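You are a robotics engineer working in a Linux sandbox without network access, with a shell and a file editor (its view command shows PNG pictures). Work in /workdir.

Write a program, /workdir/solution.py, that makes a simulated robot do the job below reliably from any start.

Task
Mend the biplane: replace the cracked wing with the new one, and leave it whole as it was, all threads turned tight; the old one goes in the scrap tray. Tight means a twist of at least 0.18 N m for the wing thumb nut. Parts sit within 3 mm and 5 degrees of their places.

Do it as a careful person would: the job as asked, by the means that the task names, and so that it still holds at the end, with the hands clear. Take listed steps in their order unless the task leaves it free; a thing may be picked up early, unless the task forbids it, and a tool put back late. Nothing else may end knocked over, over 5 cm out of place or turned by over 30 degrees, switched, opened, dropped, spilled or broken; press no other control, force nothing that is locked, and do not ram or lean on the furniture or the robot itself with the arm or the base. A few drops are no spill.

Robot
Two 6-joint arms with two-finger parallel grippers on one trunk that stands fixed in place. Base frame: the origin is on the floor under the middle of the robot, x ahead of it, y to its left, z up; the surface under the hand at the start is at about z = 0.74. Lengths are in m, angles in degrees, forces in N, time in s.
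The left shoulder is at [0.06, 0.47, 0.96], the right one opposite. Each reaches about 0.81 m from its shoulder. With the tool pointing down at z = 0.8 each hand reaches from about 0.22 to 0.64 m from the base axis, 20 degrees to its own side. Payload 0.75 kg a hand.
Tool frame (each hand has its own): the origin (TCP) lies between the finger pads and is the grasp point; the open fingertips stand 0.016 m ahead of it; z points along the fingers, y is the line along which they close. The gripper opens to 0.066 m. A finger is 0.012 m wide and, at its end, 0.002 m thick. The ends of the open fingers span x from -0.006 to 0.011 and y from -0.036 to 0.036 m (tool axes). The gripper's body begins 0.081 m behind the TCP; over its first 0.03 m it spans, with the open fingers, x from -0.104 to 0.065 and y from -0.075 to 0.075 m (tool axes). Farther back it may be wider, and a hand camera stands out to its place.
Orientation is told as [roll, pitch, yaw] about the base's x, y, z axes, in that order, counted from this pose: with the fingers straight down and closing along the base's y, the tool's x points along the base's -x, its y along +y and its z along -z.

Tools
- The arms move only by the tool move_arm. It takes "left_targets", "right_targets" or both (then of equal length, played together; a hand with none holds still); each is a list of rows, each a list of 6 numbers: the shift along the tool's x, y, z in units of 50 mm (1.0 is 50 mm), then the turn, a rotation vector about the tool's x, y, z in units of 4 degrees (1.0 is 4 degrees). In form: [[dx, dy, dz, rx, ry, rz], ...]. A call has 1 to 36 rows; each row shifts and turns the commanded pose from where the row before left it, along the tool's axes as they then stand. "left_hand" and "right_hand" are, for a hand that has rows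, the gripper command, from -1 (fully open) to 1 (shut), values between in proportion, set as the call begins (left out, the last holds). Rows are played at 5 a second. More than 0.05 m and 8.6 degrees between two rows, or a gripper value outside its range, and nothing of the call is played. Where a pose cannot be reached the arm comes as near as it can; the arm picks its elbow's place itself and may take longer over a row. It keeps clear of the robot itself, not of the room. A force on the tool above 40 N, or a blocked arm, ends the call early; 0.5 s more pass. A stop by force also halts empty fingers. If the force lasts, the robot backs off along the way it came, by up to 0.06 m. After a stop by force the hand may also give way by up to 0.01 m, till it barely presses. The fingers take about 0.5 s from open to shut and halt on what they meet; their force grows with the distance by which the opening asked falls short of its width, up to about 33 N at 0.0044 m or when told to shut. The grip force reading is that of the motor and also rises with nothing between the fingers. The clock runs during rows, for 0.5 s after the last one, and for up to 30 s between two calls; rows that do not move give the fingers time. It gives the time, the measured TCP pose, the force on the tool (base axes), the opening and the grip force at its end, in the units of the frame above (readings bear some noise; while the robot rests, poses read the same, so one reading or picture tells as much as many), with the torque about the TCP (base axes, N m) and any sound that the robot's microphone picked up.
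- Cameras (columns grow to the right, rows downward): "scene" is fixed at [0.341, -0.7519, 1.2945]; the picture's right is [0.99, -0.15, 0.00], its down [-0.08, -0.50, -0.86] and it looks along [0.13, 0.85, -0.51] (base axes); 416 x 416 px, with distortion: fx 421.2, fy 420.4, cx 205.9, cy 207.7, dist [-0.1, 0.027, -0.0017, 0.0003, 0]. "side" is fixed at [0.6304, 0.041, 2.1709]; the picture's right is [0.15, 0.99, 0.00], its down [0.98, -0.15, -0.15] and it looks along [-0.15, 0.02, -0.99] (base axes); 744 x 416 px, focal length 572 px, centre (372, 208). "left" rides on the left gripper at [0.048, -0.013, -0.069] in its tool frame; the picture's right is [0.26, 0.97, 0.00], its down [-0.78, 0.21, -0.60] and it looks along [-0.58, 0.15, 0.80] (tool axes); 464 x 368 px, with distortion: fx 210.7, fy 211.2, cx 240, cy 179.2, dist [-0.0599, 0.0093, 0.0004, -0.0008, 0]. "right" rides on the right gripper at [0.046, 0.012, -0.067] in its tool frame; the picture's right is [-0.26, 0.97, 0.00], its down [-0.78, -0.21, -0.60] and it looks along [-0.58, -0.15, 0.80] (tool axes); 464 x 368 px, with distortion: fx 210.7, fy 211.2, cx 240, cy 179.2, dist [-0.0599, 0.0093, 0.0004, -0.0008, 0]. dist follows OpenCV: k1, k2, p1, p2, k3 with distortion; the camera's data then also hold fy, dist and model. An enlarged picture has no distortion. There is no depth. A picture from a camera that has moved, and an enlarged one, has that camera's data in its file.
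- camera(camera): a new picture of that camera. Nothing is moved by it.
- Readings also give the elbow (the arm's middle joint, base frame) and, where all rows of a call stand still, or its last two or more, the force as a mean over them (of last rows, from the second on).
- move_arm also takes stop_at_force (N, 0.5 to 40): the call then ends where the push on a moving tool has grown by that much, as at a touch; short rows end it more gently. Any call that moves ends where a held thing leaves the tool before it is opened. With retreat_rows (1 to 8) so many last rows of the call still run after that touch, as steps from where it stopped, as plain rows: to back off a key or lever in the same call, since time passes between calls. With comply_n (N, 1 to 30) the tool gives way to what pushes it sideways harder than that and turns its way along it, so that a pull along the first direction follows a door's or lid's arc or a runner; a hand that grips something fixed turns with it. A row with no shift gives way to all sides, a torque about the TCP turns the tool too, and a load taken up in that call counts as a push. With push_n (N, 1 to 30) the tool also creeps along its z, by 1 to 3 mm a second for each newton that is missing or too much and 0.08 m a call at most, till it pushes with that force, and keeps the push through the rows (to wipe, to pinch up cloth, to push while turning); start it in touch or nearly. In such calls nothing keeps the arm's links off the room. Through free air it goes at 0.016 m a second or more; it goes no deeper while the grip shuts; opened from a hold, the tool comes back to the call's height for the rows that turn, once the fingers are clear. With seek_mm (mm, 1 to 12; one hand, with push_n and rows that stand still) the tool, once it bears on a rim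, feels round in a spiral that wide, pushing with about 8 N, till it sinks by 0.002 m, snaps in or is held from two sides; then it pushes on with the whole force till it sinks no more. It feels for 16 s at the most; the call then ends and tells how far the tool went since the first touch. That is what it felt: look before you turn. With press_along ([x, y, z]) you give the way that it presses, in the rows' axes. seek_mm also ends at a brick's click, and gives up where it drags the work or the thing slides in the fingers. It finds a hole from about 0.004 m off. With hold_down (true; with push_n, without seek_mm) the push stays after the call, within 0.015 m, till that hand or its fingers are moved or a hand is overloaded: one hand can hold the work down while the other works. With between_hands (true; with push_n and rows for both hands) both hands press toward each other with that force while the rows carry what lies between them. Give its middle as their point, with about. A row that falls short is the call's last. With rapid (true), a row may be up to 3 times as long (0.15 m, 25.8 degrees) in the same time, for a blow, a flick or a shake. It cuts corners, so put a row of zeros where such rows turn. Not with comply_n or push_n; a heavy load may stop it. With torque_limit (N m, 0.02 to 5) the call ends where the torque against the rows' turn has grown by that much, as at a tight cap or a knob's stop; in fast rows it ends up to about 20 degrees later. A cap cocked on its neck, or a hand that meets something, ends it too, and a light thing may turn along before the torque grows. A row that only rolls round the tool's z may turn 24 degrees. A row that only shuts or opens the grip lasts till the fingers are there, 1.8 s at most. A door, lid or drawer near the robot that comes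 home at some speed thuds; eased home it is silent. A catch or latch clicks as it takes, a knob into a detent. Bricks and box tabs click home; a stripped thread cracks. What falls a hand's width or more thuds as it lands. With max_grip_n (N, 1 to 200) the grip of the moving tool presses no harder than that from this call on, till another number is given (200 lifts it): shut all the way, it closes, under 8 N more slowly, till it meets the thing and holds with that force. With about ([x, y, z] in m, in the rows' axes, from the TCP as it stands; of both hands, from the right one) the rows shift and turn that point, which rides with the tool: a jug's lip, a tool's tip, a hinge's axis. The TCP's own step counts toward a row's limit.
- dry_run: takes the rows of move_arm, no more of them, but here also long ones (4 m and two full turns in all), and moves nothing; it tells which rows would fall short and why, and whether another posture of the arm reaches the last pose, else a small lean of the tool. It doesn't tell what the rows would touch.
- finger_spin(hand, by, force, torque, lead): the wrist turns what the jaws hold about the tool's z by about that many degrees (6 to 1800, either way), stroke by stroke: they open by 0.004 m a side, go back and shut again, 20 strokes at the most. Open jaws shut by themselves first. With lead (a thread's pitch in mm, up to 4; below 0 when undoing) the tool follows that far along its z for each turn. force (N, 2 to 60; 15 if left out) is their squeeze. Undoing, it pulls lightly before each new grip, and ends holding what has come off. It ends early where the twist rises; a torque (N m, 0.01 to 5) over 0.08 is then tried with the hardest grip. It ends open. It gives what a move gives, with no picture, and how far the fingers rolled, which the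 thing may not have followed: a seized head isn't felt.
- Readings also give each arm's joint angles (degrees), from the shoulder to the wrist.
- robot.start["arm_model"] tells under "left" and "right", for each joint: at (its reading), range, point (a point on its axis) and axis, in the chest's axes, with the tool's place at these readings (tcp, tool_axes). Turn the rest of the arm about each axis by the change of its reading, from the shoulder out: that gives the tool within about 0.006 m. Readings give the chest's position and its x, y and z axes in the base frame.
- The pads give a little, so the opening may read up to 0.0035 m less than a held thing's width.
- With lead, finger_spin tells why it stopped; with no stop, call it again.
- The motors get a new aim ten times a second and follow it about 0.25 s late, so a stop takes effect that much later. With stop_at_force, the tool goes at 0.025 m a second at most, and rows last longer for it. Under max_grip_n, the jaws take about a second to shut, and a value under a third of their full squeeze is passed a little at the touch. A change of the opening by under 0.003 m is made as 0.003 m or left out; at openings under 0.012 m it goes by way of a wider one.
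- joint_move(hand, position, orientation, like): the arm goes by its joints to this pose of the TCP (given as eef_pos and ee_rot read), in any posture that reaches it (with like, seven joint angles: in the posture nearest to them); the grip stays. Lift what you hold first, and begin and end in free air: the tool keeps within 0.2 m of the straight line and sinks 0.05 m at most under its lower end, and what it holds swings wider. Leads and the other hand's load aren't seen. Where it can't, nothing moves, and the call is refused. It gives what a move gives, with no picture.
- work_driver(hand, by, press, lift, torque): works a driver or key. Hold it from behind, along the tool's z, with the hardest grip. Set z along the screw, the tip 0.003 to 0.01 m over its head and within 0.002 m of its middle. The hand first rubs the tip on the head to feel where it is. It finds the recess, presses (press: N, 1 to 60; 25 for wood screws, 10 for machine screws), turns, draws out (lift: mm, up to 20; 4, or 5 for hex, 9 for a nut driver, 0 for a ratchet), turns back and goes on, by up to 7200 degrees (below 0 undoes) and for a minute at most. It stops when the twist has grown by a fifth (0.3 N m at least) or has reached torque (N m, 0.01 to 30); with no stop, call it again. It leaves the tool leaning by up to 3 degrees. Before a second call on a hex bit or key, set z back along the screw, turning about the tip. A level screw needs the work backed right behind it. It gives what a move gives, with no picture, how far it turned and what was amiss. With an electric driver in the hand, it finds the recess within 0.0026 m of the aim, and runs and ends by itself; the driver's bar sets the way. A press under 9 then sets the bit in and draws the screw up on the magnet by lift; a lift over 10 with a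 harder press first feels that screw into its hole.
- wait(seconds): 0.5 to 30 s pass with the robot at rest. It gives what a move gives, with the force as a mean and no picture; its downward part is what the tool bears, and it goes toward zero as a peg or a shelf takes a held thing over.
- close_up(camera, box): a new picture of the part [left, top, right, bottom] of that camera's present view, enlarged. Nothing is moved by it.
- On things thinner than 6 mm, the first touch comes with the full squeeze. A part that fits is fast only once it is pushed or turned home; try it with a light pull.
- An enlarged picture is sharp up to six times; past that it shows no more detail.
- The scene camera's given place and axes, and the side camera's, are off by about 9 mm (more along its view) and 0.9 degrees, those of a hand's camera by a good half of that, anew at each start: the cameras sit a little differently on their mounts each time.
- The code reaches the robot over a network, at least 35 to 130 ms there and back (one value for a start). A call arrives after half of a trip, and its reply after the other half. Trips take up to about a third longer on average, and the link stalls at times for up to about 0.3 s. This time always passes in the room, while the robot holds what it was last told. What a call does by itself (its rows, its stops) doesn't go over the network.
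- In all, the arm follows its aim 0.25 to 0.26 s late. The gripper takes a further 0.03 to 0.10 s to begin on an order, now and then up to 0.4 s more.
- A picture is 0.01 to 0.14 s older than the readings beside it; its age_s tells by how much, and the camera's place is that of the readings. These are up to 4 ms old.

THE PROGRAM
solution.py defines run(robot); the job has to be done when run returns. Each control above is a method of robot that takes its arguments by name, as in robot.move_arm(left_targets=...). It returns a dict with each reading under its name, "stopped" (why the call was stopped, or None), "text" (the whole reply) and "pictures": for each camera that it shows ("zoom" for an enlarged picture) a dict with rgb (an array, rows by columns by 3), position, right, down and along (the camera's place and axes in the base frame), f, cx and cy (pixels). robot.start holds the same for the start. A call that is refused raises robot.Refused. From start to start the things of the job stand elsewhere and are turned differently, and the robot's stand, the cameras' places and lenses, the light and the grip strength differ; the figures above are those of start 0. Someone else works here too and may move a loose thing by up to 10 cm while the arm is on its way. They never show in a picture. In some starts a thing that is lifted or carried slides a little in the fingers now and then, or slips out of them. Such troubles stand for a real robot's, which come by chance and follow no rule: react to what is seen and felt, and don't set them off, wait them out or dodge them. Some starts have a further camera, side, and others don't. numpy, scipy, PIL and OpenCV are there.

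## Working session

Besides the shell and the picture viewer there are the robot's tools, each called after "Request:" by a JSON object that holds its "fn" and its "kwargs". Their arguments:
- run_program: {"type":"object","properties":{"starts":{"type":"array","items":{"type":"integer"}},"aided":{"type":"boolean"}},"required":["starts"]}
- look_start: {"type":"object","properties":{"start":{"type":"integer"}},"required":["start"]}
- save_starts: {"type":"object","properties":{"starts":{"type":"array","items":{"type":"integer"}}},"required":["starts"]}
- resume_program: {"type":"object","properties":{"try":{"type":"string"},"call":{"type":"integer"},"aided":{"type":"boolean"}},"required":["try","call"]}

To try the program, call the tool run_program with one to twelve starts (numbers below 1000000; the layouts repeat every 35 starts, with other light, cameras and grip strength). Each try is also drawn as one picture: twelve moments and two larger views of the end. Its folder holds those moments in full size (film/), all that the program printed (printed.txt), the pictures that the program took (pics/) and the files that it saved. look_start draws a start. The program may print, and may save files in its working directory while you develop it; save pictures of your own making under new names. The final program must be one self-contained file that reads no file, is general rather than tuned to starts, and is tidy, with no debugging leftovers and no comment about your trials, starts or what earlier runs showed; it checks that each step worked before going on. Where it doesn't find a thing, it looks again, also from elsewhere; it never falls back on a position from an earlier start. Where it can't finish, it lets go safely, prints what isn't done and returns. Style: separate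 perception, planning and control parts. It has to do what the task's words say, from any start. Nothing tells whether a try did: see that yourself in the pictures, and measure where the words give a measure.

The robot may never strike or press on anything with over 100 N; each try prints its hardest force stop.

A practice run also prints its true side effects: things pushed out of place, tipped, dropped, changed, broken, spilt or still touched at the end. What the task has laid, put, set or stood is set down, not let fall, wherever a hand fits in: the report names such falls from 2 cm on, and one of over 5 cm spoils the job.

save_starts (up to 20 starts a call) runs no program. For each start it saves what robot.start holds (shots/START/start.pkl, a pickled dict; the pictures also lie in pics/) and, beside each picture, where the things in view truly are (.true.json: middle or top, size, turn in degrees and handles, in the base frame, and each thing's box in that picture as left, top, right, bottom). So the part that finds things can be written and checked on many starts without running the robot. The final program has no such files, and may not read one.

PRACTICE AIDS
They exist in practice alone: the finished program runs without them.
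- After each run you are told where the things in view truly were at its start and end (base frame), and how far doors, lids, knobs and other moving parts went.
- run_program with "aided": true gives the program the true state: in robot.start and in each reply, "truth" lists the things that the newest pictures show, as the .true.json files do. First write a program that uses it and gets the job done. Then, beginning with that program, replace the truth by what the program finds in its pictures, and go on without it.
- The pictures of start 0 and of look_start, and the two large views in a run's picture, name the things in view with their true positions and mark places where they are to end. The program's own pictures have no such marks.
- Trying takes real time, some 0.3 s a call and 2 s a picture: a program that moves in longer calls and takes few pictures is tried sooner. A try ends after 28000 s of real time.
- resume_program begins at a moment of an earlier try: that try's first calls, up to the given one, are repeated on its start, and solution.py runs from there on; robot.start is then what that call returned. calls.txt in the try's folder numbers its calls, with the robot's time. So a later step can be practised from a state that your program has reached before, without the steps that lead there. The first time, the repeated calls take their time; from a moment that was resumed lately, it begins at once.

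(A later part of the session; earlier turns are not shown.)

```bash
cd /workdir && cat src/h_hand.py src/i_plan.py
```

```text
class Setback(Exception):
    """A step did not work."""


class Lost(Setback):
    """A thing is not where it was last seen."""

    def __init__(self, thing, last_place, why="is not where it was last seen"):
        super().__init__(f"the {thing.name} {why}")
        self.thing, self.last_place = thing, last_place


class Dropped(Lost):
    """A part has left the fingers."""

    def __init__(self, part, last_place):
        super().__init__(part, last_place, "slipped out of the fingers")


class Link:
    """The connection to the robot; keeps the newest readings."""

    def __init__(self, robot):
        self.robot, self.start, self.readings = robot, robot.start, robot.start

    def call(self, name, **arguments):
        try:
            reply = getattr(self.robot, name)(**arguments)
        except self.robot.Refused as refusal:
            raise Setback(f"the robot refused {name}: {refusal}")
        if "left_eef_pos" in reply:
            self.readings = reply
        return reply

    def picture(self, camera):
        return View(self.call("camera", camera=camera)["pictures"][camera])


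MOST_ROWS, ROW_SHIFT, ROW_TURN = 36, 0.049, np.radians(8.5)
ROW_UNITS = np.array([0.05] * 3 + [np.radians(4.0)] * 3)
STILL = np.zeros(6)
OPEN = 0.066
HOVER = 5.5 * MM

# How far each joint trails its aim: by friction when it turns, and under the arm's weight.
FRICTION = np.radians([0.1, 0.8, 0.43, 0.13, 0.17, 0.16])
SAG_SHOULDER, SAG_ELBOW = np.radians([-0.76, -0.62, -0.27]), np.radians([0.0, -0.48, 0.0])
JOINT_STIFFNESS, WRIST_STIFFNESS = 220.0, 0.175  # N m a radian, N m a degree
TAP = np.array([0.0025, 0.0025, 0.006])


class Hand:
    """Moves one tool to true poses, through the errors of its readings and the friction of its joints."""

    def __init__(self, link, world, side):
        self.link, self.world, self.side = link, world, side
        self.arm = Kinematics(link.start, side)
        self.sign = np.sign(self.arm.shoulder[1])
        self.load, self.load_pose = None, None
        self._joints = (None, None)
        self.aim = self.command(self.joints())
        view = View(link.start["pictures"][side])
        self.mount = find_mount(view, self.reading("width"), inverse(self.read_pose()) @ view.given)

    def reading(self, name):
        return self.link.readings[f"{self.side}_{name}"]

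    def read_pose(self):
        rotation = Rotation.from_euler("xyz", self.reading("ee_rot"), degrees=True).as_matrix()
        return pose(rotation @ TOOL_DOWN, self.reading("eef_pos"))

    def joints(self):
        if self._joints[0] is not self.link.readings:
            seed = np.radians(self.reading("joint angles"))[JOINTS]
            self._joints = (self.link.readings, self.arm.inverse(self.read_pose(), seed))
        return self._joints[1]

    def pose(self, errors=None, joints=None):
        """Where the tool truly is, as far as is known."""
        errors = self.world.arm_errors(self.side) if errors is None else errors
        joints = self.joints() if joints is None else joints
        return self.arm.forward(joints + errors[:6]) @ from_vector(errors[6:])

    def wrist_roll(self, goal=None):
        """How far the wrist is rolled about the tool's z, now or at a pose."""
        joints = self.joints() if goal is None else self.joints_for(goal)
        return float(np.degrees(joints[5]) * self.arm.roll_sign)

    def miss(self, goal):
        return difference(goal, self.pose())

    def joints_for(self, goal):
        """The joint readings at which the tool truly has this pose."""
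        errors = self.world.arm_errors(self.side)
        return self.arm.posture(goal @ inverse(from_vector(errors[6:]))) - errors[:6]

    def reaches(self, goal, margin=0.0):
        joints = self.joints_for(goal)
        return norm(difference(goal, self.pose(joints=joints))) < 1e-3 and self.arm.allows(joints, margin)

    def radius(self, point):
        return norm((point - self.arm.shoulder)[:2])

    def outward(self, point):
        """The level direction from the shoulder to a point."""
        return turn("z", bearing(point - self.arm.shoulder))[:3, 0]

    def aside(self, distance):
        """The sideways shift of the tool after which its camera sees past a load to what was under it."""
        return shift(y=-distance * np.sign(self.mount[1, 3]))

    def within_reach(self, goal):
        """The pose, drawn toward the shoulder as far as it takes to reach it."""
        for distance in np.arange(0.0, 0.3, 0.01):
            nearer = shift(*-distance * self.outward(goal[:3, 3])) @ goal
            if self.reaches(nearer, margin=0.5):
                return nearer
        return goal

    def follow(self, aims):
        """Take the aim through these poses; tells whether it got to the last."""
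        rows, last = [], self.aim
        for aim in aims:
            start, step = last, to_vector(inverse(last) @ aim)
            parts = int(max(norm(step[:3]) / ROW_SHIFT, norm(step[3:]) / ROW_TURN)) + 1
            for k in range(1, parts + 1):
                following = start @ from_vector(step * k / parts)
                rows.append(to_vector(inverse(last) @ following))
                last = following
        return self.play(rows)

    def play(self, rows, **options):
        """Play rows of shifts and rotation vectors; tells whether they ran to their end."""
        for first in range(0, len(rows), MOST_ROWS):
            batch = np.array(rows[first:first + MOST_ROWS])
            reply = self.link.call("move_arm", **{f"{self.side}_targets": (batch / ROW_UNITS).tolist()}, **options)
            for row in batch:
                self.aim = self.aim @ from_vector(row)
            cut_short = bool(reply["stopped"]) or "out of reach" in reply["text"]
            if cut_short:
                trace("CUT", extra(reply))  #DEV
                self.aim = self.command(self.joints()) @ turn("z", self.twist() / WRIST_STIFFNESS * bool(self.load))
            if self.load and self.reading("width") < self.load.width - 8 * MM:
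                part, self.load = self.load, None
                raise Dropped(part, self.pose() @ self.load_pose)
            if cut_short:
                return False
        return True

    def command(self, joints, directions=0.0):
        """The aim that brings the joints to these angles when they turn in these directions."""
        levers = np.sin(np.cumsum(joints[[1, 2, 4]]))
        sag = np.array([0, SAG_SHOULDER @ levers, SAG_ELBOW @ levers, 0, 0, 0])
        return self.arm.forward(joints + sag + FRICTION * directions)

    def correct_aim(self, shortfall):
        """The arm's own aim wanders from the sum of the rows; take it to lag by these joint angles."""
        self.aim = self.arm.forward(self.arm.inverse(self.aim, self.joints()) - shortfall)

    def path(self, target, step):
        """Joint angles along a straight line of the tool."""
        start = self.joints()
        ends = [self.arm.forward(joints)[:3, 3] for joints in (start, target)]
        turns = [self.arm.forward(start + (target - start) * t) for t in np.linspace(0, 1, 5)]
        angle = sum(norm(difference(a, b)[3:]) for a, b in zip(turns, turns[1:]))
        count = int(max(norm(ends[1] - ends[0]) / step, angle / np.radians(7.5))) + 1
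        path = []
        for t in np.arange(count + 1) / count:
            blend = start + (target - start) * t
            path.append(self.arm.inverse(pose(self.arm.forward(blend)[:3, :3], ends[0] * (1 - t) + ends[1] * t), blend))
        return path

    def move(self, goal, step=0.03, learning=0.3):
        """Go straight to a pose, putting this share of what it misses down to the aim."""
        if not self.reaches(goal):
            raise Setback(f"the {self.side} hand does not reach {goal[:3, 3].round(3)}")
        path = self.path(self.joints_for(goal), step)
        directions = [np.clip((b - a) * (len(path) - 1) / np.radians(0.15), -1, 1) for a, b in zip(path, path[1:])]
        aims = [self.command(joints, way) for joints, way in zip(path[1:], directions)]
        complete = self.follow(aims + [aims[-1], self.command(path[-1])])
        trace("move", self.side, goal[:3, 3] * 1000, self.miss(goal) * S6, self.reading("ft_force"))  #DEV
        if not complete or norm(self.miss(goal)[:3]) > 0.02:
            raise Setback(f"the {self.side} hand was held up on its way")
        self.correct_aim(learning * abs(directions[-1]) * np.clip(path[-1] - self.joints(), -0.03, 0.03))

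    def ease(self, goal, step=0.005):
        """Go slowly to a pose at which the tool or its load may meet something."""
        self.move(goal, step, learning=0.0)

    def rise(self, height):
        if self.pose()[2, 3] < height - 0.01:
            self.move(self.within_reach(at_height(self.pose(), height)))

    def travel(self, goal, height):
        """Go to a pose, or as near as the arm reaches, by way of this height unless it is close by."""
        way = self.miss(goal)
        if norm(way[:2]) + 0.1 * norm(way[3:]) > 0.025:
            self.rise(height)
            if goal[2, 3] < height - 0.01:
                self.move(self.within_reach(at_height(goal, height)), step=0.045)
        self.move(self.within_reach(goal))

    def servo(self, goal, tolerance, rise=MM, twist=1.0, tries=12, point=(0.0, 0.0, 0.0)):
        """Tap the arm through its joints' friction till this point of the tool is where it belongs.

        The tool's pose comes from the function `goal`. Tells whether it got there.
        """
        axes = turn("z", bearing(self.pose()[:3, 3] - self.arm.shoulder))[:3, :3]
        limits = np.array([tolerance, tolerance, rise])
        strength, before, moves = np.ones(3), None, 0
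        for count in range(tries + 1):
            error = (apply(goal(), point) - apply(self.pose(), point)) @ axes
            twisted = moves < 3 and abs(self.miss(goal())[3:]).max() > np.radians(twist)
            off = abs(error) > limits
            if count == tries or not (off.any() or twisted):
                break
            if twisted or (abs(error) > limits + 2 * MM).any():
                self.move(goal(), learning=0.5)
                before, moves = None, moves + 1
                continue
            if before is not None:
                progress = np.where(abs(before) > limits, 1 - error / (before + 1e-9), 1.0)
                strength *= np.where(progress < 0.3, 1.25, np.where(progress > 1.5, 0.75, 1.0))
                self.aim = shift(*(axes @ (-0.3 * error * (progress < 0.3)))) @ self.aim
            tap = off * np.sign(error) * np.minimum((TAP + 0.5 * abs(error)) * strength, 3 * TAP)
            centre = shift(*(axes @ (off * error))) @ self.command(self.joints())
            self.follow([shift(*(axes @ tap)) @ centre, centre])
            before = error
        trace("servo FAILED" if off.any() else "servo", count, moves, error * 1000, np.degrees(self.miss(goal())[3:]))  #DEV
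        return not off.any()

    def before_dip(self, goal):
        """A pose, as near the present height as is safe, from which a dip ends at the goal."""
        depth = np.clip(self.pose()[2, 3] - goal[2, 3], HOVER - MM, HOVER + MM)
        joints = self.joints_for(goal)
        joints[1] += depth / self.arm.forward(joints, True)[1][2, 1]
        return self.pose(joints=joints)

    def dip(self, depth):
        """Sink by the shoulder alone, which keeps the tool from straying sideways; it gives way to what it meets."""
        joints = self.joints()
        shoulder = np.eye(6)[1]
        angle = -depth / self.arm.forward(joints, True)[1][2, 1]
        aims = [self.command(joints + shoulder * angle * t, shoulder * np.sign(angle)) for t in (0.0, 0.25, 0.5, 0.75, 1.0, 1.0)]
        self.follow(aims)

    def press(self, joints, force):
        """Lean straight down with about this force, from the posture of these joint angles; the wrist keeps its roll."""
        per_newton = -self.arm.forward(joints, True)[1][2] * (0, 1, 1, 0, 0, 0) / JOINT_STIFFNESS
        end = self.arm.inverse(self.command(joints), joints) + force * per_newton
        for _ in range(2):
            start = self.arm.inverse(self.aim, self.joints())
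            end[5] = start[5]
            self.follow([self.arm.forward(start + (end - start) * t) for t in (1 / 3, 2 / 3, 1)])
            lacking = force - self.reading("ft_force")[2]
            if abs(lacking) < 3.5:
                return
            trace("PRESS", force, self.reading("ft_force"))  #DEV
            self.correct_aim(0.6 * lacking * per_newton)

    def roll(self, degrees, rate=23.5, **options):
        """Turn the tool about its own axis, by `rate` degrees a row; tells whether it turned all the way."""
        count = int(abs(degrees) / rate) + 1
        return self.play([[0, 0, 0, 0, 0, np.radians(degrees / count)]] * count, **options)

    def twist(self):
        """The torque with which the wrist rolls the tool, by its motor."""
        return -float(np.dot(self.reading("torque"), self.read_pose()[:3, 2]))

    def grip(self, part, place):
        """Shut the fingers on a part that has this pose."""
        self.set_grip(0.0)
        if abs(self.reading("width") - part.width) > 4 * MM:
            self.set_grip(OPEN)
            raise Setback(f"the fingers did not close on the {part.name}")
        self.load, self.load_pose = part, inverse(self.pose()) @ place

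    def let_go(self, width=OPEN):
        self.load = None
        self.set_grip(width)

    def set_grip(self, width):
        self.play([STILL], **{f"{self.side}_hand": float(np.clip(1 - 2 * width / OPEN, -1, 1))})


# =============================================================================
# Planning: grasps, and room on the table
# =============================================================================

FINGERTIP = 16 * MM
TRANSIT = TABLE + 0.19
EASY_REACH = 0.548


def lattice(x, y, z):
    """Points, in metres, that cover a level rectangle given in millimetres."""
    xs, ys = (np.linspace(low, high, int((high - low) / 20) + 2) for low, high in (x, y))
    return np.array([(a, b, z) for a in xs for b in ys]) * MM


def underside(part):
    corners = np.vstack(part.shape.solids) / MM
    return lattice(*zip(corners.min(0)[:2], corners.max(0)[:2]), corners[:, 2].min())


FINGERTIPS = lattice((-6, 11), (-38, 38), 16)
HAND_POINTS = np.vstack([FINGERTIPS, lattice((-25, 20), (-62, 62), -8), lattice((-104, 70), (-75, 75), -58)])


def grasp(part, flip=0.0, lean=0.0, depth=None):
    """The tool's pose in a part's frame, with the fingertips kept off the table."""
    depth = min(depth or part.depth, part.level - TABLE - MM) - 6 * MM * abs(np.sin(np.radians(lean)))
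    return turn("z", flip) @ down(part.aside, 0, -depth, 0, lean) @ shift(z=-FINGERTIP)


def turns_of(shape):
    return np.arange(0.0, 360.0, min(shape.symmetry, 180.0))


class Room:
    """What stands on the table, and the spots that are kept for parts."""

    LEVELS = np.array([0.0, 0.031, 0.05, 0.12])

    def __init__(self, world):
        self.world, self.heights, self.spots = world, {}, {}

    @staticmethod
    def mark(heights, corners):
        cells = np.rint((corners[:, :2] - CELLS[0, 0]) / CELL).astype(np.int32)
        covered = np.zeros(heights.shape, np.uint8)
        cv2.fillConvexPoly(covered, cv2.convexHull(np.ascontiguousarray(cells[:, ::-1])), 1)
        np.maximum(heights, covered * (corners[:, 2].max() - TABLE), out=heights)

    def distances(self, hand, but, on_bare_table=False):
        """For each level, how far each cell is from anything that stands higher, as this hand has seen the table."""
        heights = self.heights[hand] * (on_bare_table | (self.heights[hand] > self.LEVELS[-1]))
        places = {thing: self.world.place(thing) for thing in self.world.known}
        for thing, place in list(places.items()) + list(self.spots.items()) * on_bare_table:
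            if thing not in but:
                for solid in thing.shape.solids:
                    self.mark(heights, apply(place, solid))
                if on_bare_table and isinstance(thing, Part) and not thing.carrier:
                    self.mark(heights, apply(place, lattice((-45, 45), (-45, 45), 0)))
        return CELL * np.array([cv2.distanceTransform((heights <= level).astype(np.uint8), cv2.DIST_L2, 5) for level in self.LEVELS])

    def clearance(self, distances, points):
        cells = np.clip(np.rint((points[..., :2] - CELLS[0, 0]) / CELL).astype(int), 0, np.array(CELLS.shape[:2]) - 1)
        levels = np.maximum(np.searchsorted(self.LEVELS, points[..., 2] - TABLE - 5 * MM) - 1, 0)
        return distances[levels, cells[..., 0], cells[..., 1]].min(-1)

    def comfort(self, hand, tool, distances, lift=0.0):
        """How well a hand can work at this pose, and rise from it; the more the better."""
        if not (hand.reaches(tool, margin=1.0) and hand.reaches(shift(z=lift) @ tool, margin=0.5)):
            return -np.inf
        roll = abs(hand.wrist_roll(tool))
        stretch = hand.radius(tool[:3, 3] - hand.arm.hand_length * tool[:3, 2])
        room = min(self.clearance(distances, apply(tool, HAND_POINTS)), 0.02)
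        return 10 * room - 3 * max(stretch - 0.52, 0) - 0.001 * max(roll - 90, 0) - 0.02 * max(roll - 160, 0)

    def best_tool(self, hand, tools, but, lift=0.0):
        distances = self.distances(hand, but)
        scores = [self.comfort(hand, tool, distances, lift) for tool in tools]
        if max(scores) == -np.inf:
            raise Setback(f"the {hand.side} hand does not reach {tools[0][:3, 3].round(3)}")
        return int(np.argmax(scores))

    def choose_grasp(self, hand, part, seats):
        """The grasp that suits where the part is, and one of the poses that it is to have on the stud."""
        place = self.world.place(part)
        distances = self.distances(hand, [thing for thing in self.world.known if thing is part or thing.carrier or thing is part.carrier])
        lift = TRANSIT - part.seat
        for leans in ((0,), (12, -12, 24, -24)):
            options = [grasp(part, flip, lean) for flip in turns_of(part.shape) for lean in leans]
            scores = [self.comfort(hand, place @ option, distances, lift if part.carrier else 0.025)
                      + max([self.comfort(hand, seat @ option, distances, lift) for seat in seats], default=0.0)
                      for option in options]
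            if max(scores) > -np.inf:
                return options[int(np.argmax(scores))]
        raise Setback(f"the {part.name} is out of reach")

    def reserve(self, hand, part, near):
        """Keep a spot for a part where there is room for it and for the hand."""
        distances = self.distances(hand, [part], on_bare_table=True)
        cells = CELLS[::2, ::2].reshape(-1, 2)
        cells = cells[distances[0, ::2, ::2].ravel() > 0.02]
        offsets = cells - hand.arm.shoulder[:2]
        radii, bearings = np.linalg.norm(offsets, axis=1), np.degrees(np.arctan2(offsets[:, 1], offsets[:, 0]))
        costs = 0.1 * np.maximum(abs(radii - 0.41) - 0.08, 0) + 0.02 * np.linalg.norm(cells - near[:2], axis=1)
        body = np.vstack([underside(part), apply(grasp(part), HAND_POINTS)])
        best_score, best = 0.0, None
        for yaw in np.arange(-180, 180, 15):
            place = flat(0, 0, TABLE + part.height, yaw)
            usable = np.flatnonzero((abs(radii - 0.41) < 0.13) & (abs(wrap(yaw - bearings)) < 95))
            points = apply(place, body) + np.pad(cells[usable], ((0, 0), (0, 1)))[:, None]
            scores = np.minimum(self.clearance(distances, points), 0.04) - costs[usable]
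            if len(usable) and scores.max() > best_score:
                best_score, best = scores.max(), shift(*cells[usable[np.argmax(scores)]]) @ place
        if best is None:
            raise Setback(f"there is no room on the table for the {part.name}")
        trace("spot", part.name, best[:3, 3] * 1000, round(yaw_of(best)), round(best_score, 3))  #DEV
        self.spots[part] = best
```

```bash
cd /workdir && cat src/j_scout.py src/k_work.py src/l_nut.py
```

```text
# =============================================================================
# Control: looking round
# =============================================================================

LOOKOUT = TABLE + 0.33


class Scout:
    """Takes the hands' cameras to where they show what is looked for."""

    def __init__(self, hands, eyes):
        self.hands, self.eyes, self.world = hands, eyes, eyes.world

    def nearer_hand(self, place):
        return min(self.hands, key=lambda hand: hand.radius(place[:3, 3]))

    def lookout(self, hand, ahead, inward, lean):
        x, y, _ = hand.arm.shoulder
        return down(x + ahead, y - hand.sign * inward, LOOKOUT, 0.0, lean)

    def rest(self, hand):
        goal = self.lookout(hand, 0.24, 0.0, 0.0)
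        if norm(hand.miss(goal)[:3]) > 0.03:
            hand.travel(goal, LOOKOUT)

    def clear_for(self, hand):
        for other in self.hands:
            if other is not hand:
                self.rest(other)

    def tour(self, hand):
        """Snapshots of the hand's half of the table."""
        self.clear_for(hand)
        shots = []
        for view in ((0.22, 0.37, 8), (0.25, 0.37, -22), (0.25, 0.0, -22), (0.22, 0.0, 8)):
            hand.travel(self.lookout(hand, *view), LOOKOUT)
            shots.append(Snapshot(hand))
        return shots

    def look_over(self, hand, place, roll=0.0):
        """A snapshot of a place from above; a hand that holds something looks past it."""
        self.clear_for(hand)
        x, y, z = place[:3, 3]
        height = LOOKOUT if hand.load else np.clip(z + 0.2, TRANSIT + 0.02, LOOKOUT)
        over = down(x, y, height, bearing(hand.outward(place[:3, 3])) + roll)
        hand.travel(over @ hand.aside(0.2 if hand.load else 0.0), height)
        return Snapshot(hand)

    def search(self, thing, shots, hand=None):
        """Look closely at each place where the snapshots suggest the thing; tells whether it was found."""
        tried = []
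        for guess in self.eyes.guesses(shots, thing):
            if len(tried) < 4 and all(norm(guess[:2, 3] - place[:2, 3]) > 0.06 for place in tried):
                tried.append(guess)
                looker = hand or self.nearer_hand(guess)
                if any(self.eyes.locate(self.look_over(looker, guess, roll), thing) for roll in (0.0, 50.0 * looker.sign)):
                    return True
        return False

    def find(self, thing, last_place, hand):
        """Find a thing anew: round its last place first, then all over the table."""
        for roll in (0.0, 70.0, -70.0):
            shot = self.look_over(hand, last_place, roll)
            if thing is not self.eyes.kit.plane:
                self.eyes.sight_plane(shot)
            if self.eyes.locate(shot, thing):
                return
        if not self.search(thing, self.tour(hand), hand) and not self.search(thing, [s for h in self.hands if h is not hand for s in self.tour(h)]):
            raise Setback(f"the {thing.name} is nowhere to be seen")

    def confirm(self, hand, thing):
        """Measure a thing from above, or find it anew if it has moved."""
        place = self.world.place(thing)
        if not any(self.eyes.sight_any(self.look_over(hand, place, roll), thing) for roll in (0.0, -40.0 * hand.sign)):
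            self.find(thing, place, hand)

    def check(self, hand, thing):
        """Measure a thing, and what the hand holds, from where the hand is."""
        shot = Snapshot(hand)
        if hand.load:
            self.eyes.sight_load(shot)
        if not self.eyes.sight_any(shot, thing):
            raise Lost(thing, self.world.place(thing))
        return shot


# =============================================================================
# Control: handling the parts
# =============================================================================

MOST_PIVOT = 8.0
SIDESTEPS = [turn("z", yaw) @ shift(x=size * MM) @ turn("z", -yaw)
             for size, yaws in ((0.0, (0, 0)), (0.9, (0, 180, 90, 270)), (1.7, (45, 225, 135, 315))) for yaw in yaws]
TWISTS = [turn("z", yaw) for yaw in (0.0, 0.7, -0.7, 1.5, -1.5, 2.5, -2.5)]


class Handler:
    """Picks parts up, sets them down, and threads them on the stud."""

    def __init__(self, kit, scout, room):
        self.kit, self.scout, self.room = kit, scout, room
        self.eyes, self.world = scout.eyes, scout.world
        self.taken_from, self.misses = {}, {}

    def seats(self, part):
        """The poses that a part may have on the stud."""
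        plane, wing = self.world.place(self.kit.plane), self.eyes.top_wing()
        guide = self.world.place(wing) if wing and part is self.kit.upper_wing else plane
        seat = flat(plane[0, 3], plane[1, 3], part.seat, yaw_of(guide) + 180 * (guide[:3, 0] @ plane[:3, 0] < 0))
        keeps_its_way = part in (self.kit.cabin, self.kit.upper_wing)
        return [seat] if keeps_its_way else [seat @ turn("z", yaw) for yaw in turns_of(part.shape)]

    def approach(self, hand, part, hold):
        """Bring the open hand to this pose in the part's frame, measuring on the way down."""
        self.scout.clear_for(hand)
        over = self.world.place(part) @ hold
        hand.travel(at_height(over, min(TRANSIT, over[2, 3] + 0.12)), TRANSIT)
        self.scout.check(hand, part)
        hand.travel(shift(z=0.025) @ self.world.place(part) @ hold, TRANSIT)
        self.scout.check(hand, part)
        goal = self.world.place(part) @ hold
        hand.ease(goal, step=0.01)
        hand.servo(lambda: goal, MM, twist=1.5, tries=6)

    def pick(self, hand, part, seats=()):
        self.approach(hand, part, self.room.choose_grasp(hand, part, seats))
        place = self.world.place(part)
        hand.grip(part, place)
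        hand.load_pose = shift(y=-hand.load_pose[1, 3]) @ hand.load_pose
        self.taken_from[part] = None if part.carrier or part.slant is not None else place
        carrier, part.carrier, part.slant = part.carrier, None, None
        self.world.forget(part)
        if carrier:
            self.world.loosen(carrier, 0.003, 3.0)
        self.lift(hand, TRANSIT if carrier else hand.pose()[2, 3] + 0.02)
        self.eyes.sight_load(Snapshot(hand))

    def lift(self, hand, height):
        hand.ease(hand.within_reach(at_height(hand.pose(), height)), step=0.008)

    def put(self, hand, place, floor, within=None):
        """Set the held part down with its top at this pose, on a floor of this height, maybe `within` a thing."""
        part = hand.load
        if within:
            relative = inverse(self.world.place(within)) @ place
            hand.travel(shift(z=0.06) @ place @ inverse(hand.load_pose), TRANSIT)
            self.eyes.sight(Snapshot(hand), within)
            place = self.world.place(within) @ relative
        hand.travel(shift(z=0.02) @ place @ inverse(hand.load_pose), TRANSIT)
        self.eyes.sight_load(Snapshot(hand))
        goal = place @ inverse(hand.load_pose)
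        goal = shift(z=max(floor - apply(goal, FINGERTIPS)[:, 2].min(), 0.0)) @ goal
        hand.ease(shift(z=-MM) @ goal)
        if hand.miss(goal)[2] < -6 * MM:
            raise Setback(f"something is in the way of the {part.name}")
        laid = hand.pose() @ hand.load_pose
        hand.let_go(part.width + 0.014)
        part.level = floor + part.height
        self.world.put(part, laid, 0.003, 3.0)
        hand.move(hand.within_reach(shift(z=0.04) @ hand.pose()))
        hand.set_grip(OPEN)

    def park(self, hand):
        """Set the held part down where it came from, or on a free spot."""
        part, origin = hand.load, self.taken_from.pop(hand.load, None)
        if origin is None:
            self.room.reserve(hand, part, self.world.place(self.kit.plane)[:3, 3])
        spot = self.room.spots[part] if origin is None else origin
        spots = [spot @ turn("z", yaw) for yaw in turns_of(part.shape)]
        best = self.room.best_tool(hand, [spot @ inverse(hand.load_pose) for spot in spots], but=[part])
        self.put(hand, spots[best], spot[2, 3] - part.height)
        self.room.spots.pop(part, None)
        self.scout.check(hand, part)

    def unload(self, hand):
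        """Empty the hand, and take it up clear of the work."""
        if hand.load and not hand.load.carrier:
            if hand.pose()[2, 3] < TRANSIT - 0.01:
                self.lift(hand, TRANSIT)
            self.park(hand)
        elif hand.load or hand.reading("width") < OPEN - 3 * MM:
            hand.press(hand.joints(), 0.0)
            hand.let_go()
        hand.rise(TRANSIT)

    def height_of_load(self, hand):
        return (hand.pose() @ hand.load_pose)[2, 3]

    def line_up(self, hand, which, level, offset):
        """Bring the held part to where a dip takes its top to this level over the stud; tells whether it got there."""
        part = hand.load
        for count in range(5):
            self.scout.check(hand, self.kit.plane)
            contact = at_height(self.seats(part)[which], level) @ offset @ inverse(hand.load_pose)
            mouth = apply(hand.load_pose, (0, 0, -part.bore))
            miss = apply(hand.before_dip(contact), mouth) - apply(hand.pose(), mouth)
            if count == 4 or count and norm(miss[:2]) < 0.65 * MM:
                trace("lined up", count, miss * 1000, np.degrees(hand.miss(contact)[3:]))  #DEV
                return norm(miss[:2]) < 1.5 * MM
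            hand.servo(lambda: hand.before_dip(contact), 0.4 * MM, rise=1.5 * MM, twist=0.7, point=mouth)

    def dip_past(self, hand, level):
        """Dip till the top of the held part is well under this level; tells whether it got there."""
        part, before = hand.load, hand.load_pose
        depth = level - self.height_of_load(hand)
        for _ in range(3):
            hand.dip(5 * MM - depth)
            self.eyes.sight_load(Snapshot(hand))
            last, depth = depth, level - self.height_of_load(hand)
            trace("dip", part.name, round(depth * 1000, 1), "off", apply(inverse(self.seats(part)[0]) @ hand.pose() @ hand.load_pose, (0, 0, -part.bore))[:2] * 1000, "pivot", round(tilt_of(hand.load_pose), 1), hand.reading("ft_force"))  #DEV
            if depth > 3 * MM or depth < last + 0.7 * MM or tilt_of(inverse(before) @ hand.load_pose) > 3.0:
                break
        return depth > 3 * MM

    def sink_past(self, hand, which, level, offsets):
        """Lower the held part past a level at which it may catch, trying these offsets in turn."""
        part, catch = hand.load, (hand.load, level)
        for _ in range(5):
            if tilt_of(hand.load_pose) > MOST_PIVOT and self.taken_from.get(part) is not None and self.misses.get(catch):
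                raise Setback(f"the {part.name} has turned in the fingers")
            hand.ease(at_height(self.seats(part)[which], level + HOVER) @ inverse(hand.load_pose))
            if self.line_up(hand, which, level, offsets[self.misses.get(catch, 0) % len(offsets)]):
                probe(hand, part, "hover")  #DEV
                if self.dip_past(hand, level):
                    return
                probe(hand, part, "blocked")  #DEV
                self.misses[catch] = self.misses.get(catch, 0) + 1
                self.world.loosen(self.kit.plane, 0.001, 1.0)
        raise Setback(f"the {part.name} does not go on")

    def thread_on(self, hand):
        """Get the hole of the held part over the stud's tip; tells which of its seats it is to take."""
        part, plane = hand.load, self.kit.plane
        self.scout.clear_for(hand)
        clear = STUD_TIP + part.height + 0.012
        tools = [at_height(seat, clear) @ inverse(hand.load_pose) for seat in self.seats(part)]
        which = self.room.best_tool(hand, tools, but=self.world.known)
        hand.travel(tools[which] @ hand.aside(0.06), TRANSIT)
        self.scout.check(hand, plane)
        hand.move(at_height(self.seats(part)[which], clear) @ inverse(hand.load_pose))
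        self.scout.check(hand, plane)
        self.sink_past(hand, which, STUD_TIP + part.bore, SIDESTEPS)
        return which

    def settle(self, hand, which):
        """Slide the held part down the stud; tells whether it got to its seat."""
        part = hand.load
        for depth in (2 * MM, 4.5 * MM):
            hand.ease(shift(z=-depth) @ self.seats(part)[which] @ inverse(hand.load_pose), step=0.004)
            self.eyes.sight_load(Snapshot(hand))
            trace("seat", part.name, round((self.height_of_load(hand) - part.seat) * 1000, 1), hand.reading("ft_force"))  #DEV
            if self.height_of_load(hand) < part.seat + 1.5 * MM:
                return True
        return False

    def mount(self, hand):
        part, plane = hand.load, self.kit.plane
        which = self.thread_on(hand)
        if not self.settle(hand, which):
            probe(hand, part, "caught")  #DEV
            self.world.loosen(plane, 0.002, 2.0)
            self.sink_past(hand, which, part.gate, TWISTS)
            if not self.settle(hand, which):
                raise Setback(f"the {part.name} does not go down to its seat")
        hand.let_go()
        self.enter_mounted(part, self.seats(part)[which])
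        hand.move(hand.within_reach(shift(z=0.04) @ hand.pose()))
        rise = self.eyes.rise_of(self.scout.check(hand, part), part)
        probe(hand, part, "released")  #DEV
        if rise is not None and rise > 4 * MM:
            raise Setback(f"the {part.name} does not sit on its seat")

    def enter_mounted(self, part, seat):
        relative = inverse(self.world.place(self.kit.plane)) @ seat
        part.carrier, part.level = self.kit.plane, part.seat
        self.taken_from.pop(part, None)
        self.world.put(part, turn("z", yaw_of(relative)), 0.3 * MM, 2.0)
        self.world.loosen(self.kit.plane, 0.003, 3.0)


# =============================================================================
# Control: the thumb nut
# =============================================================================

PITCH = MM
ROLL_END = 162.0
LIGHT_PRESS, FIRM_PRESS = 6.0, 10.5
BINDING, TIGHT, JUST_TIGHT = 0.14, 0.28, 0.23  # N m as read, which takes in some friction of the wrist


class NutWork:
    """Turns the thumb nut stroke by stroke, leaning on it so that the light plane does not turn along."""

    def __init__(self, handler):
        self.handler, self.scout, self.room = handler, handler.scout, handler.room
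        self.kit, self.eyes, self.world, self.nut = handler.kit, handler.eyes, handler.world, handler.kit.nut
        self.on_thread = True

    def hold(self, hand, roll):
        """The grasp on the nut that has the wrist at this roll."""
        hold = grasp(self.nut)
        return hold @ turn("z", roll - hand.wrist_roll(self.world.place(self.nut) @ hold))

    def stroke(self, hand, degrees, rate=23.5, **options):
        """Turn the held nut; tells whether it turned all the way."""
        start = hand.wrist_roll()
        complete = hand.roll(degrees, rate, **options)
        self.nut.level = np.clip(self.nut.level - PITCH * (hand.wrist_roll() - start) / 360, self.nut.seat, self.nut.gate)
        trace("stroke", round(hand.wrist_roll() - start), round(self.nut.level, 4), round(hand.twist(), 3), hand.reading("ft_force"), round(hand.pose()[2, 3], 4))  #DEV
        return complete

    def release(self, hand, width=OPEN):
        hand.press(hand.joints(), 0.0)
        hand.let_go(width)

    def grip(self, hand, roll):
        """Take a new grip on the mounted nut, with the wrist at this roll."""
        if hand.load:
            self.release(hand, 0.045)
            hand.roll(roll - hand.wrist_roll())
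            self.world.loosen(self.kit.plane, 0.001, 2.0)
            self.scout.check(hand, self.kit.plane)
            goal = self.world.place(self.nut) @ self.hold(hand, roll)
            hand.servo(lambda: goal, MM, twist=1.2, tries=8)
        else:
            self.handler.approach(hand, self.nut, self.hold(hand, roll))
        hand.grip(self.nut, self.world.place(self.nut))

    def undo(self, hand):
        """Unscrew the nut; ends with it in the hand, clear of the stud."""
        nut = self.nut
        for _ in range(16):
            self.grip(hand, ROLL_END)
            posture, last_stroke = hand.joints(), nut.level > nut.gate - 0.5 * PITCH
            if nut.level < nut.seat + 0.1 * PITCH:
                hand.press(posture, FIRM_PRESS)
                self.stroke(hand, -20.0, rate=3.0)
                if hand.twist() < -BINDING:
                    nut.level = nut.seat
                    continue
            if nut.level < nut.gate or self.on_thread:
                hand.press(posture, LIGHT_PRESS)
                self.stroke(hand, -ROLL_END - hand.wrist_roll(), torque_limit=0.15)
            if last_stroke and self.comes_off(hand):
                return
        raise Setback("the thumb nut does not come off")

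    def comes_off(self, hand):
        """Lift the nut; if the plane comes along, set it down again."""
        nut = self.nut
        hand.press(hand.joints(), 0.0)
        start = hand.pose()
        hand.load_pose = inverse(start) @ self.world.place(nut)
        nut.carrier, self.on_thread = None, False
        self.world.forget(nut)
        hand.ease(shift(z=0.016) @ start, step=0.004)
        self.world.loosen(self.kit.plane, 0.002, 3.0)
        rise = self.eyes.rise_of(Snapshot(hand), self.kit.upper_wing)
        if rise is not None and abs(rise) < 5 * MM:
            return True
        nut.carrier, self.on_thread = self.kit.plane, True
        self.world.known.append(nut)
        hand.ease(start, step=0.004)
        return False

    def carry_plane(self, hand, target):
        """Lift the plane a little by its tight nut, and set it down at this pose."""
        plane, start = self.kit.plane, self.world.place(self.nut)
        ends = start, target @ inverse(self.world.place(plane)) @ start
        outward = bearing(hand.outward(start[:3, 3])) - yaw_of(start)
        holds = [grasp(self.nut, outward, lean) for lean in range(0, -36, -5)]
        holds = [hold for hold in holds if all(hand.reaches(shift(z=0.03) @ end @ hold, margin=2.0) for end in ends)]
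        if not holds:
            raise Setback("the plane is out of reach")
        self.handler.approach(hand, self.nut, holds[0])
        hand.grip(self.nut, self.world.place(self.nut))
        goal = target @ inverse(self.world.place(plane)) @ hand.pose()
        hand.move(shift(z=0.01) @ hand.pose(), step=0.004)
        hand.move(shift(z=0.01) @ goal, step=0.005)
        hand.ease(goal, step=0.003)
        hand.let_go()
        self.world.put(plane, target, 0.005, 5.0)
        hand.move(hand.within_reach(shift(z=0.03) @ hand.pose()))
        if not self.eyes.sight_plane(Snapshot(hand)):
            self.scout.find(plane, target, hand)

    def start_thread(self, hand):
        which = self.handler.thread_on(hand)
        self.handler.enter_mounted(self.nut, self.handler.seats(self.nut)[which])
        self.nut.level = self.nut.gate

    def run_down(self, hand):
        """Turn the held nut as far as the wrist rolls; tells whether it met its seat."""
        near_seat = self.nut.level < self.nut.seat + 1.3 * PITCH
        hand.press(hand.joints(), FIRM_PRESS)
        return not self.stroke(hand, ROLL_END - hand.wrist_roll(), 5.0 if near_seat else 23.5, torque_limit=0.12)

    def draw_up(self, hand, force):
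        """Turn on by small steps; gives the most twist that the nut took over three steps in a row."""
        hand.press(hand.joints(), force)
        twists, most = [], 0.0
        while most < TIGHT and len(twists) < 16 and sum(twist > BINDING for twist in twists) < 7:
            hand.roll(2.5)
            twists.append(hand.twist())
            most = max(most, sum(twists[-3:]) / 3)
        trace("draw up", force, np.array(twists), hand.reading("ft_force"), hand.reading("finger_force"), round(hand.pose()[2, 3], 4))  #DEV
        return most

    def tighten(self, hand):
        force, tries = FIRM_PRESS, []
        for stroke in range(16):
            if stroke or not hand.load:
                self.grip(hand, -ROLL_END)
            if not tries and not self.run_down(hand):
                continue
            if hand.wrist_roll() > ROLL_END - 30:
                self.grip(hand, 0.0)
            before = yaw_of(self.world.place(self.kit.plane))
            most = self.draw_up(hand, force)
            if most > BINDING:
                tries.append(most)
            if most >= TIGHT or (len(tries) > 1 and most >= JUST_TIGHT):
                self.release(hand)
                self.nut.level = self.nut.seat
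                hand.move(hand.within_reach(shift(z=0.04) @ hand.pose()))
                return
            self.world.loosen(self.kit.plane, 0.001, 8.0)
            self.scout.check(hand, self.kit.plane)
            force += 3.0 if abs(wrap(yaw_of(self.world.place(self.kit.plane)) - before)) > 4.0 else -1.5
            if len(tries) == 4:
                break
        raise Setback("the thumb nut does not come tight")
```

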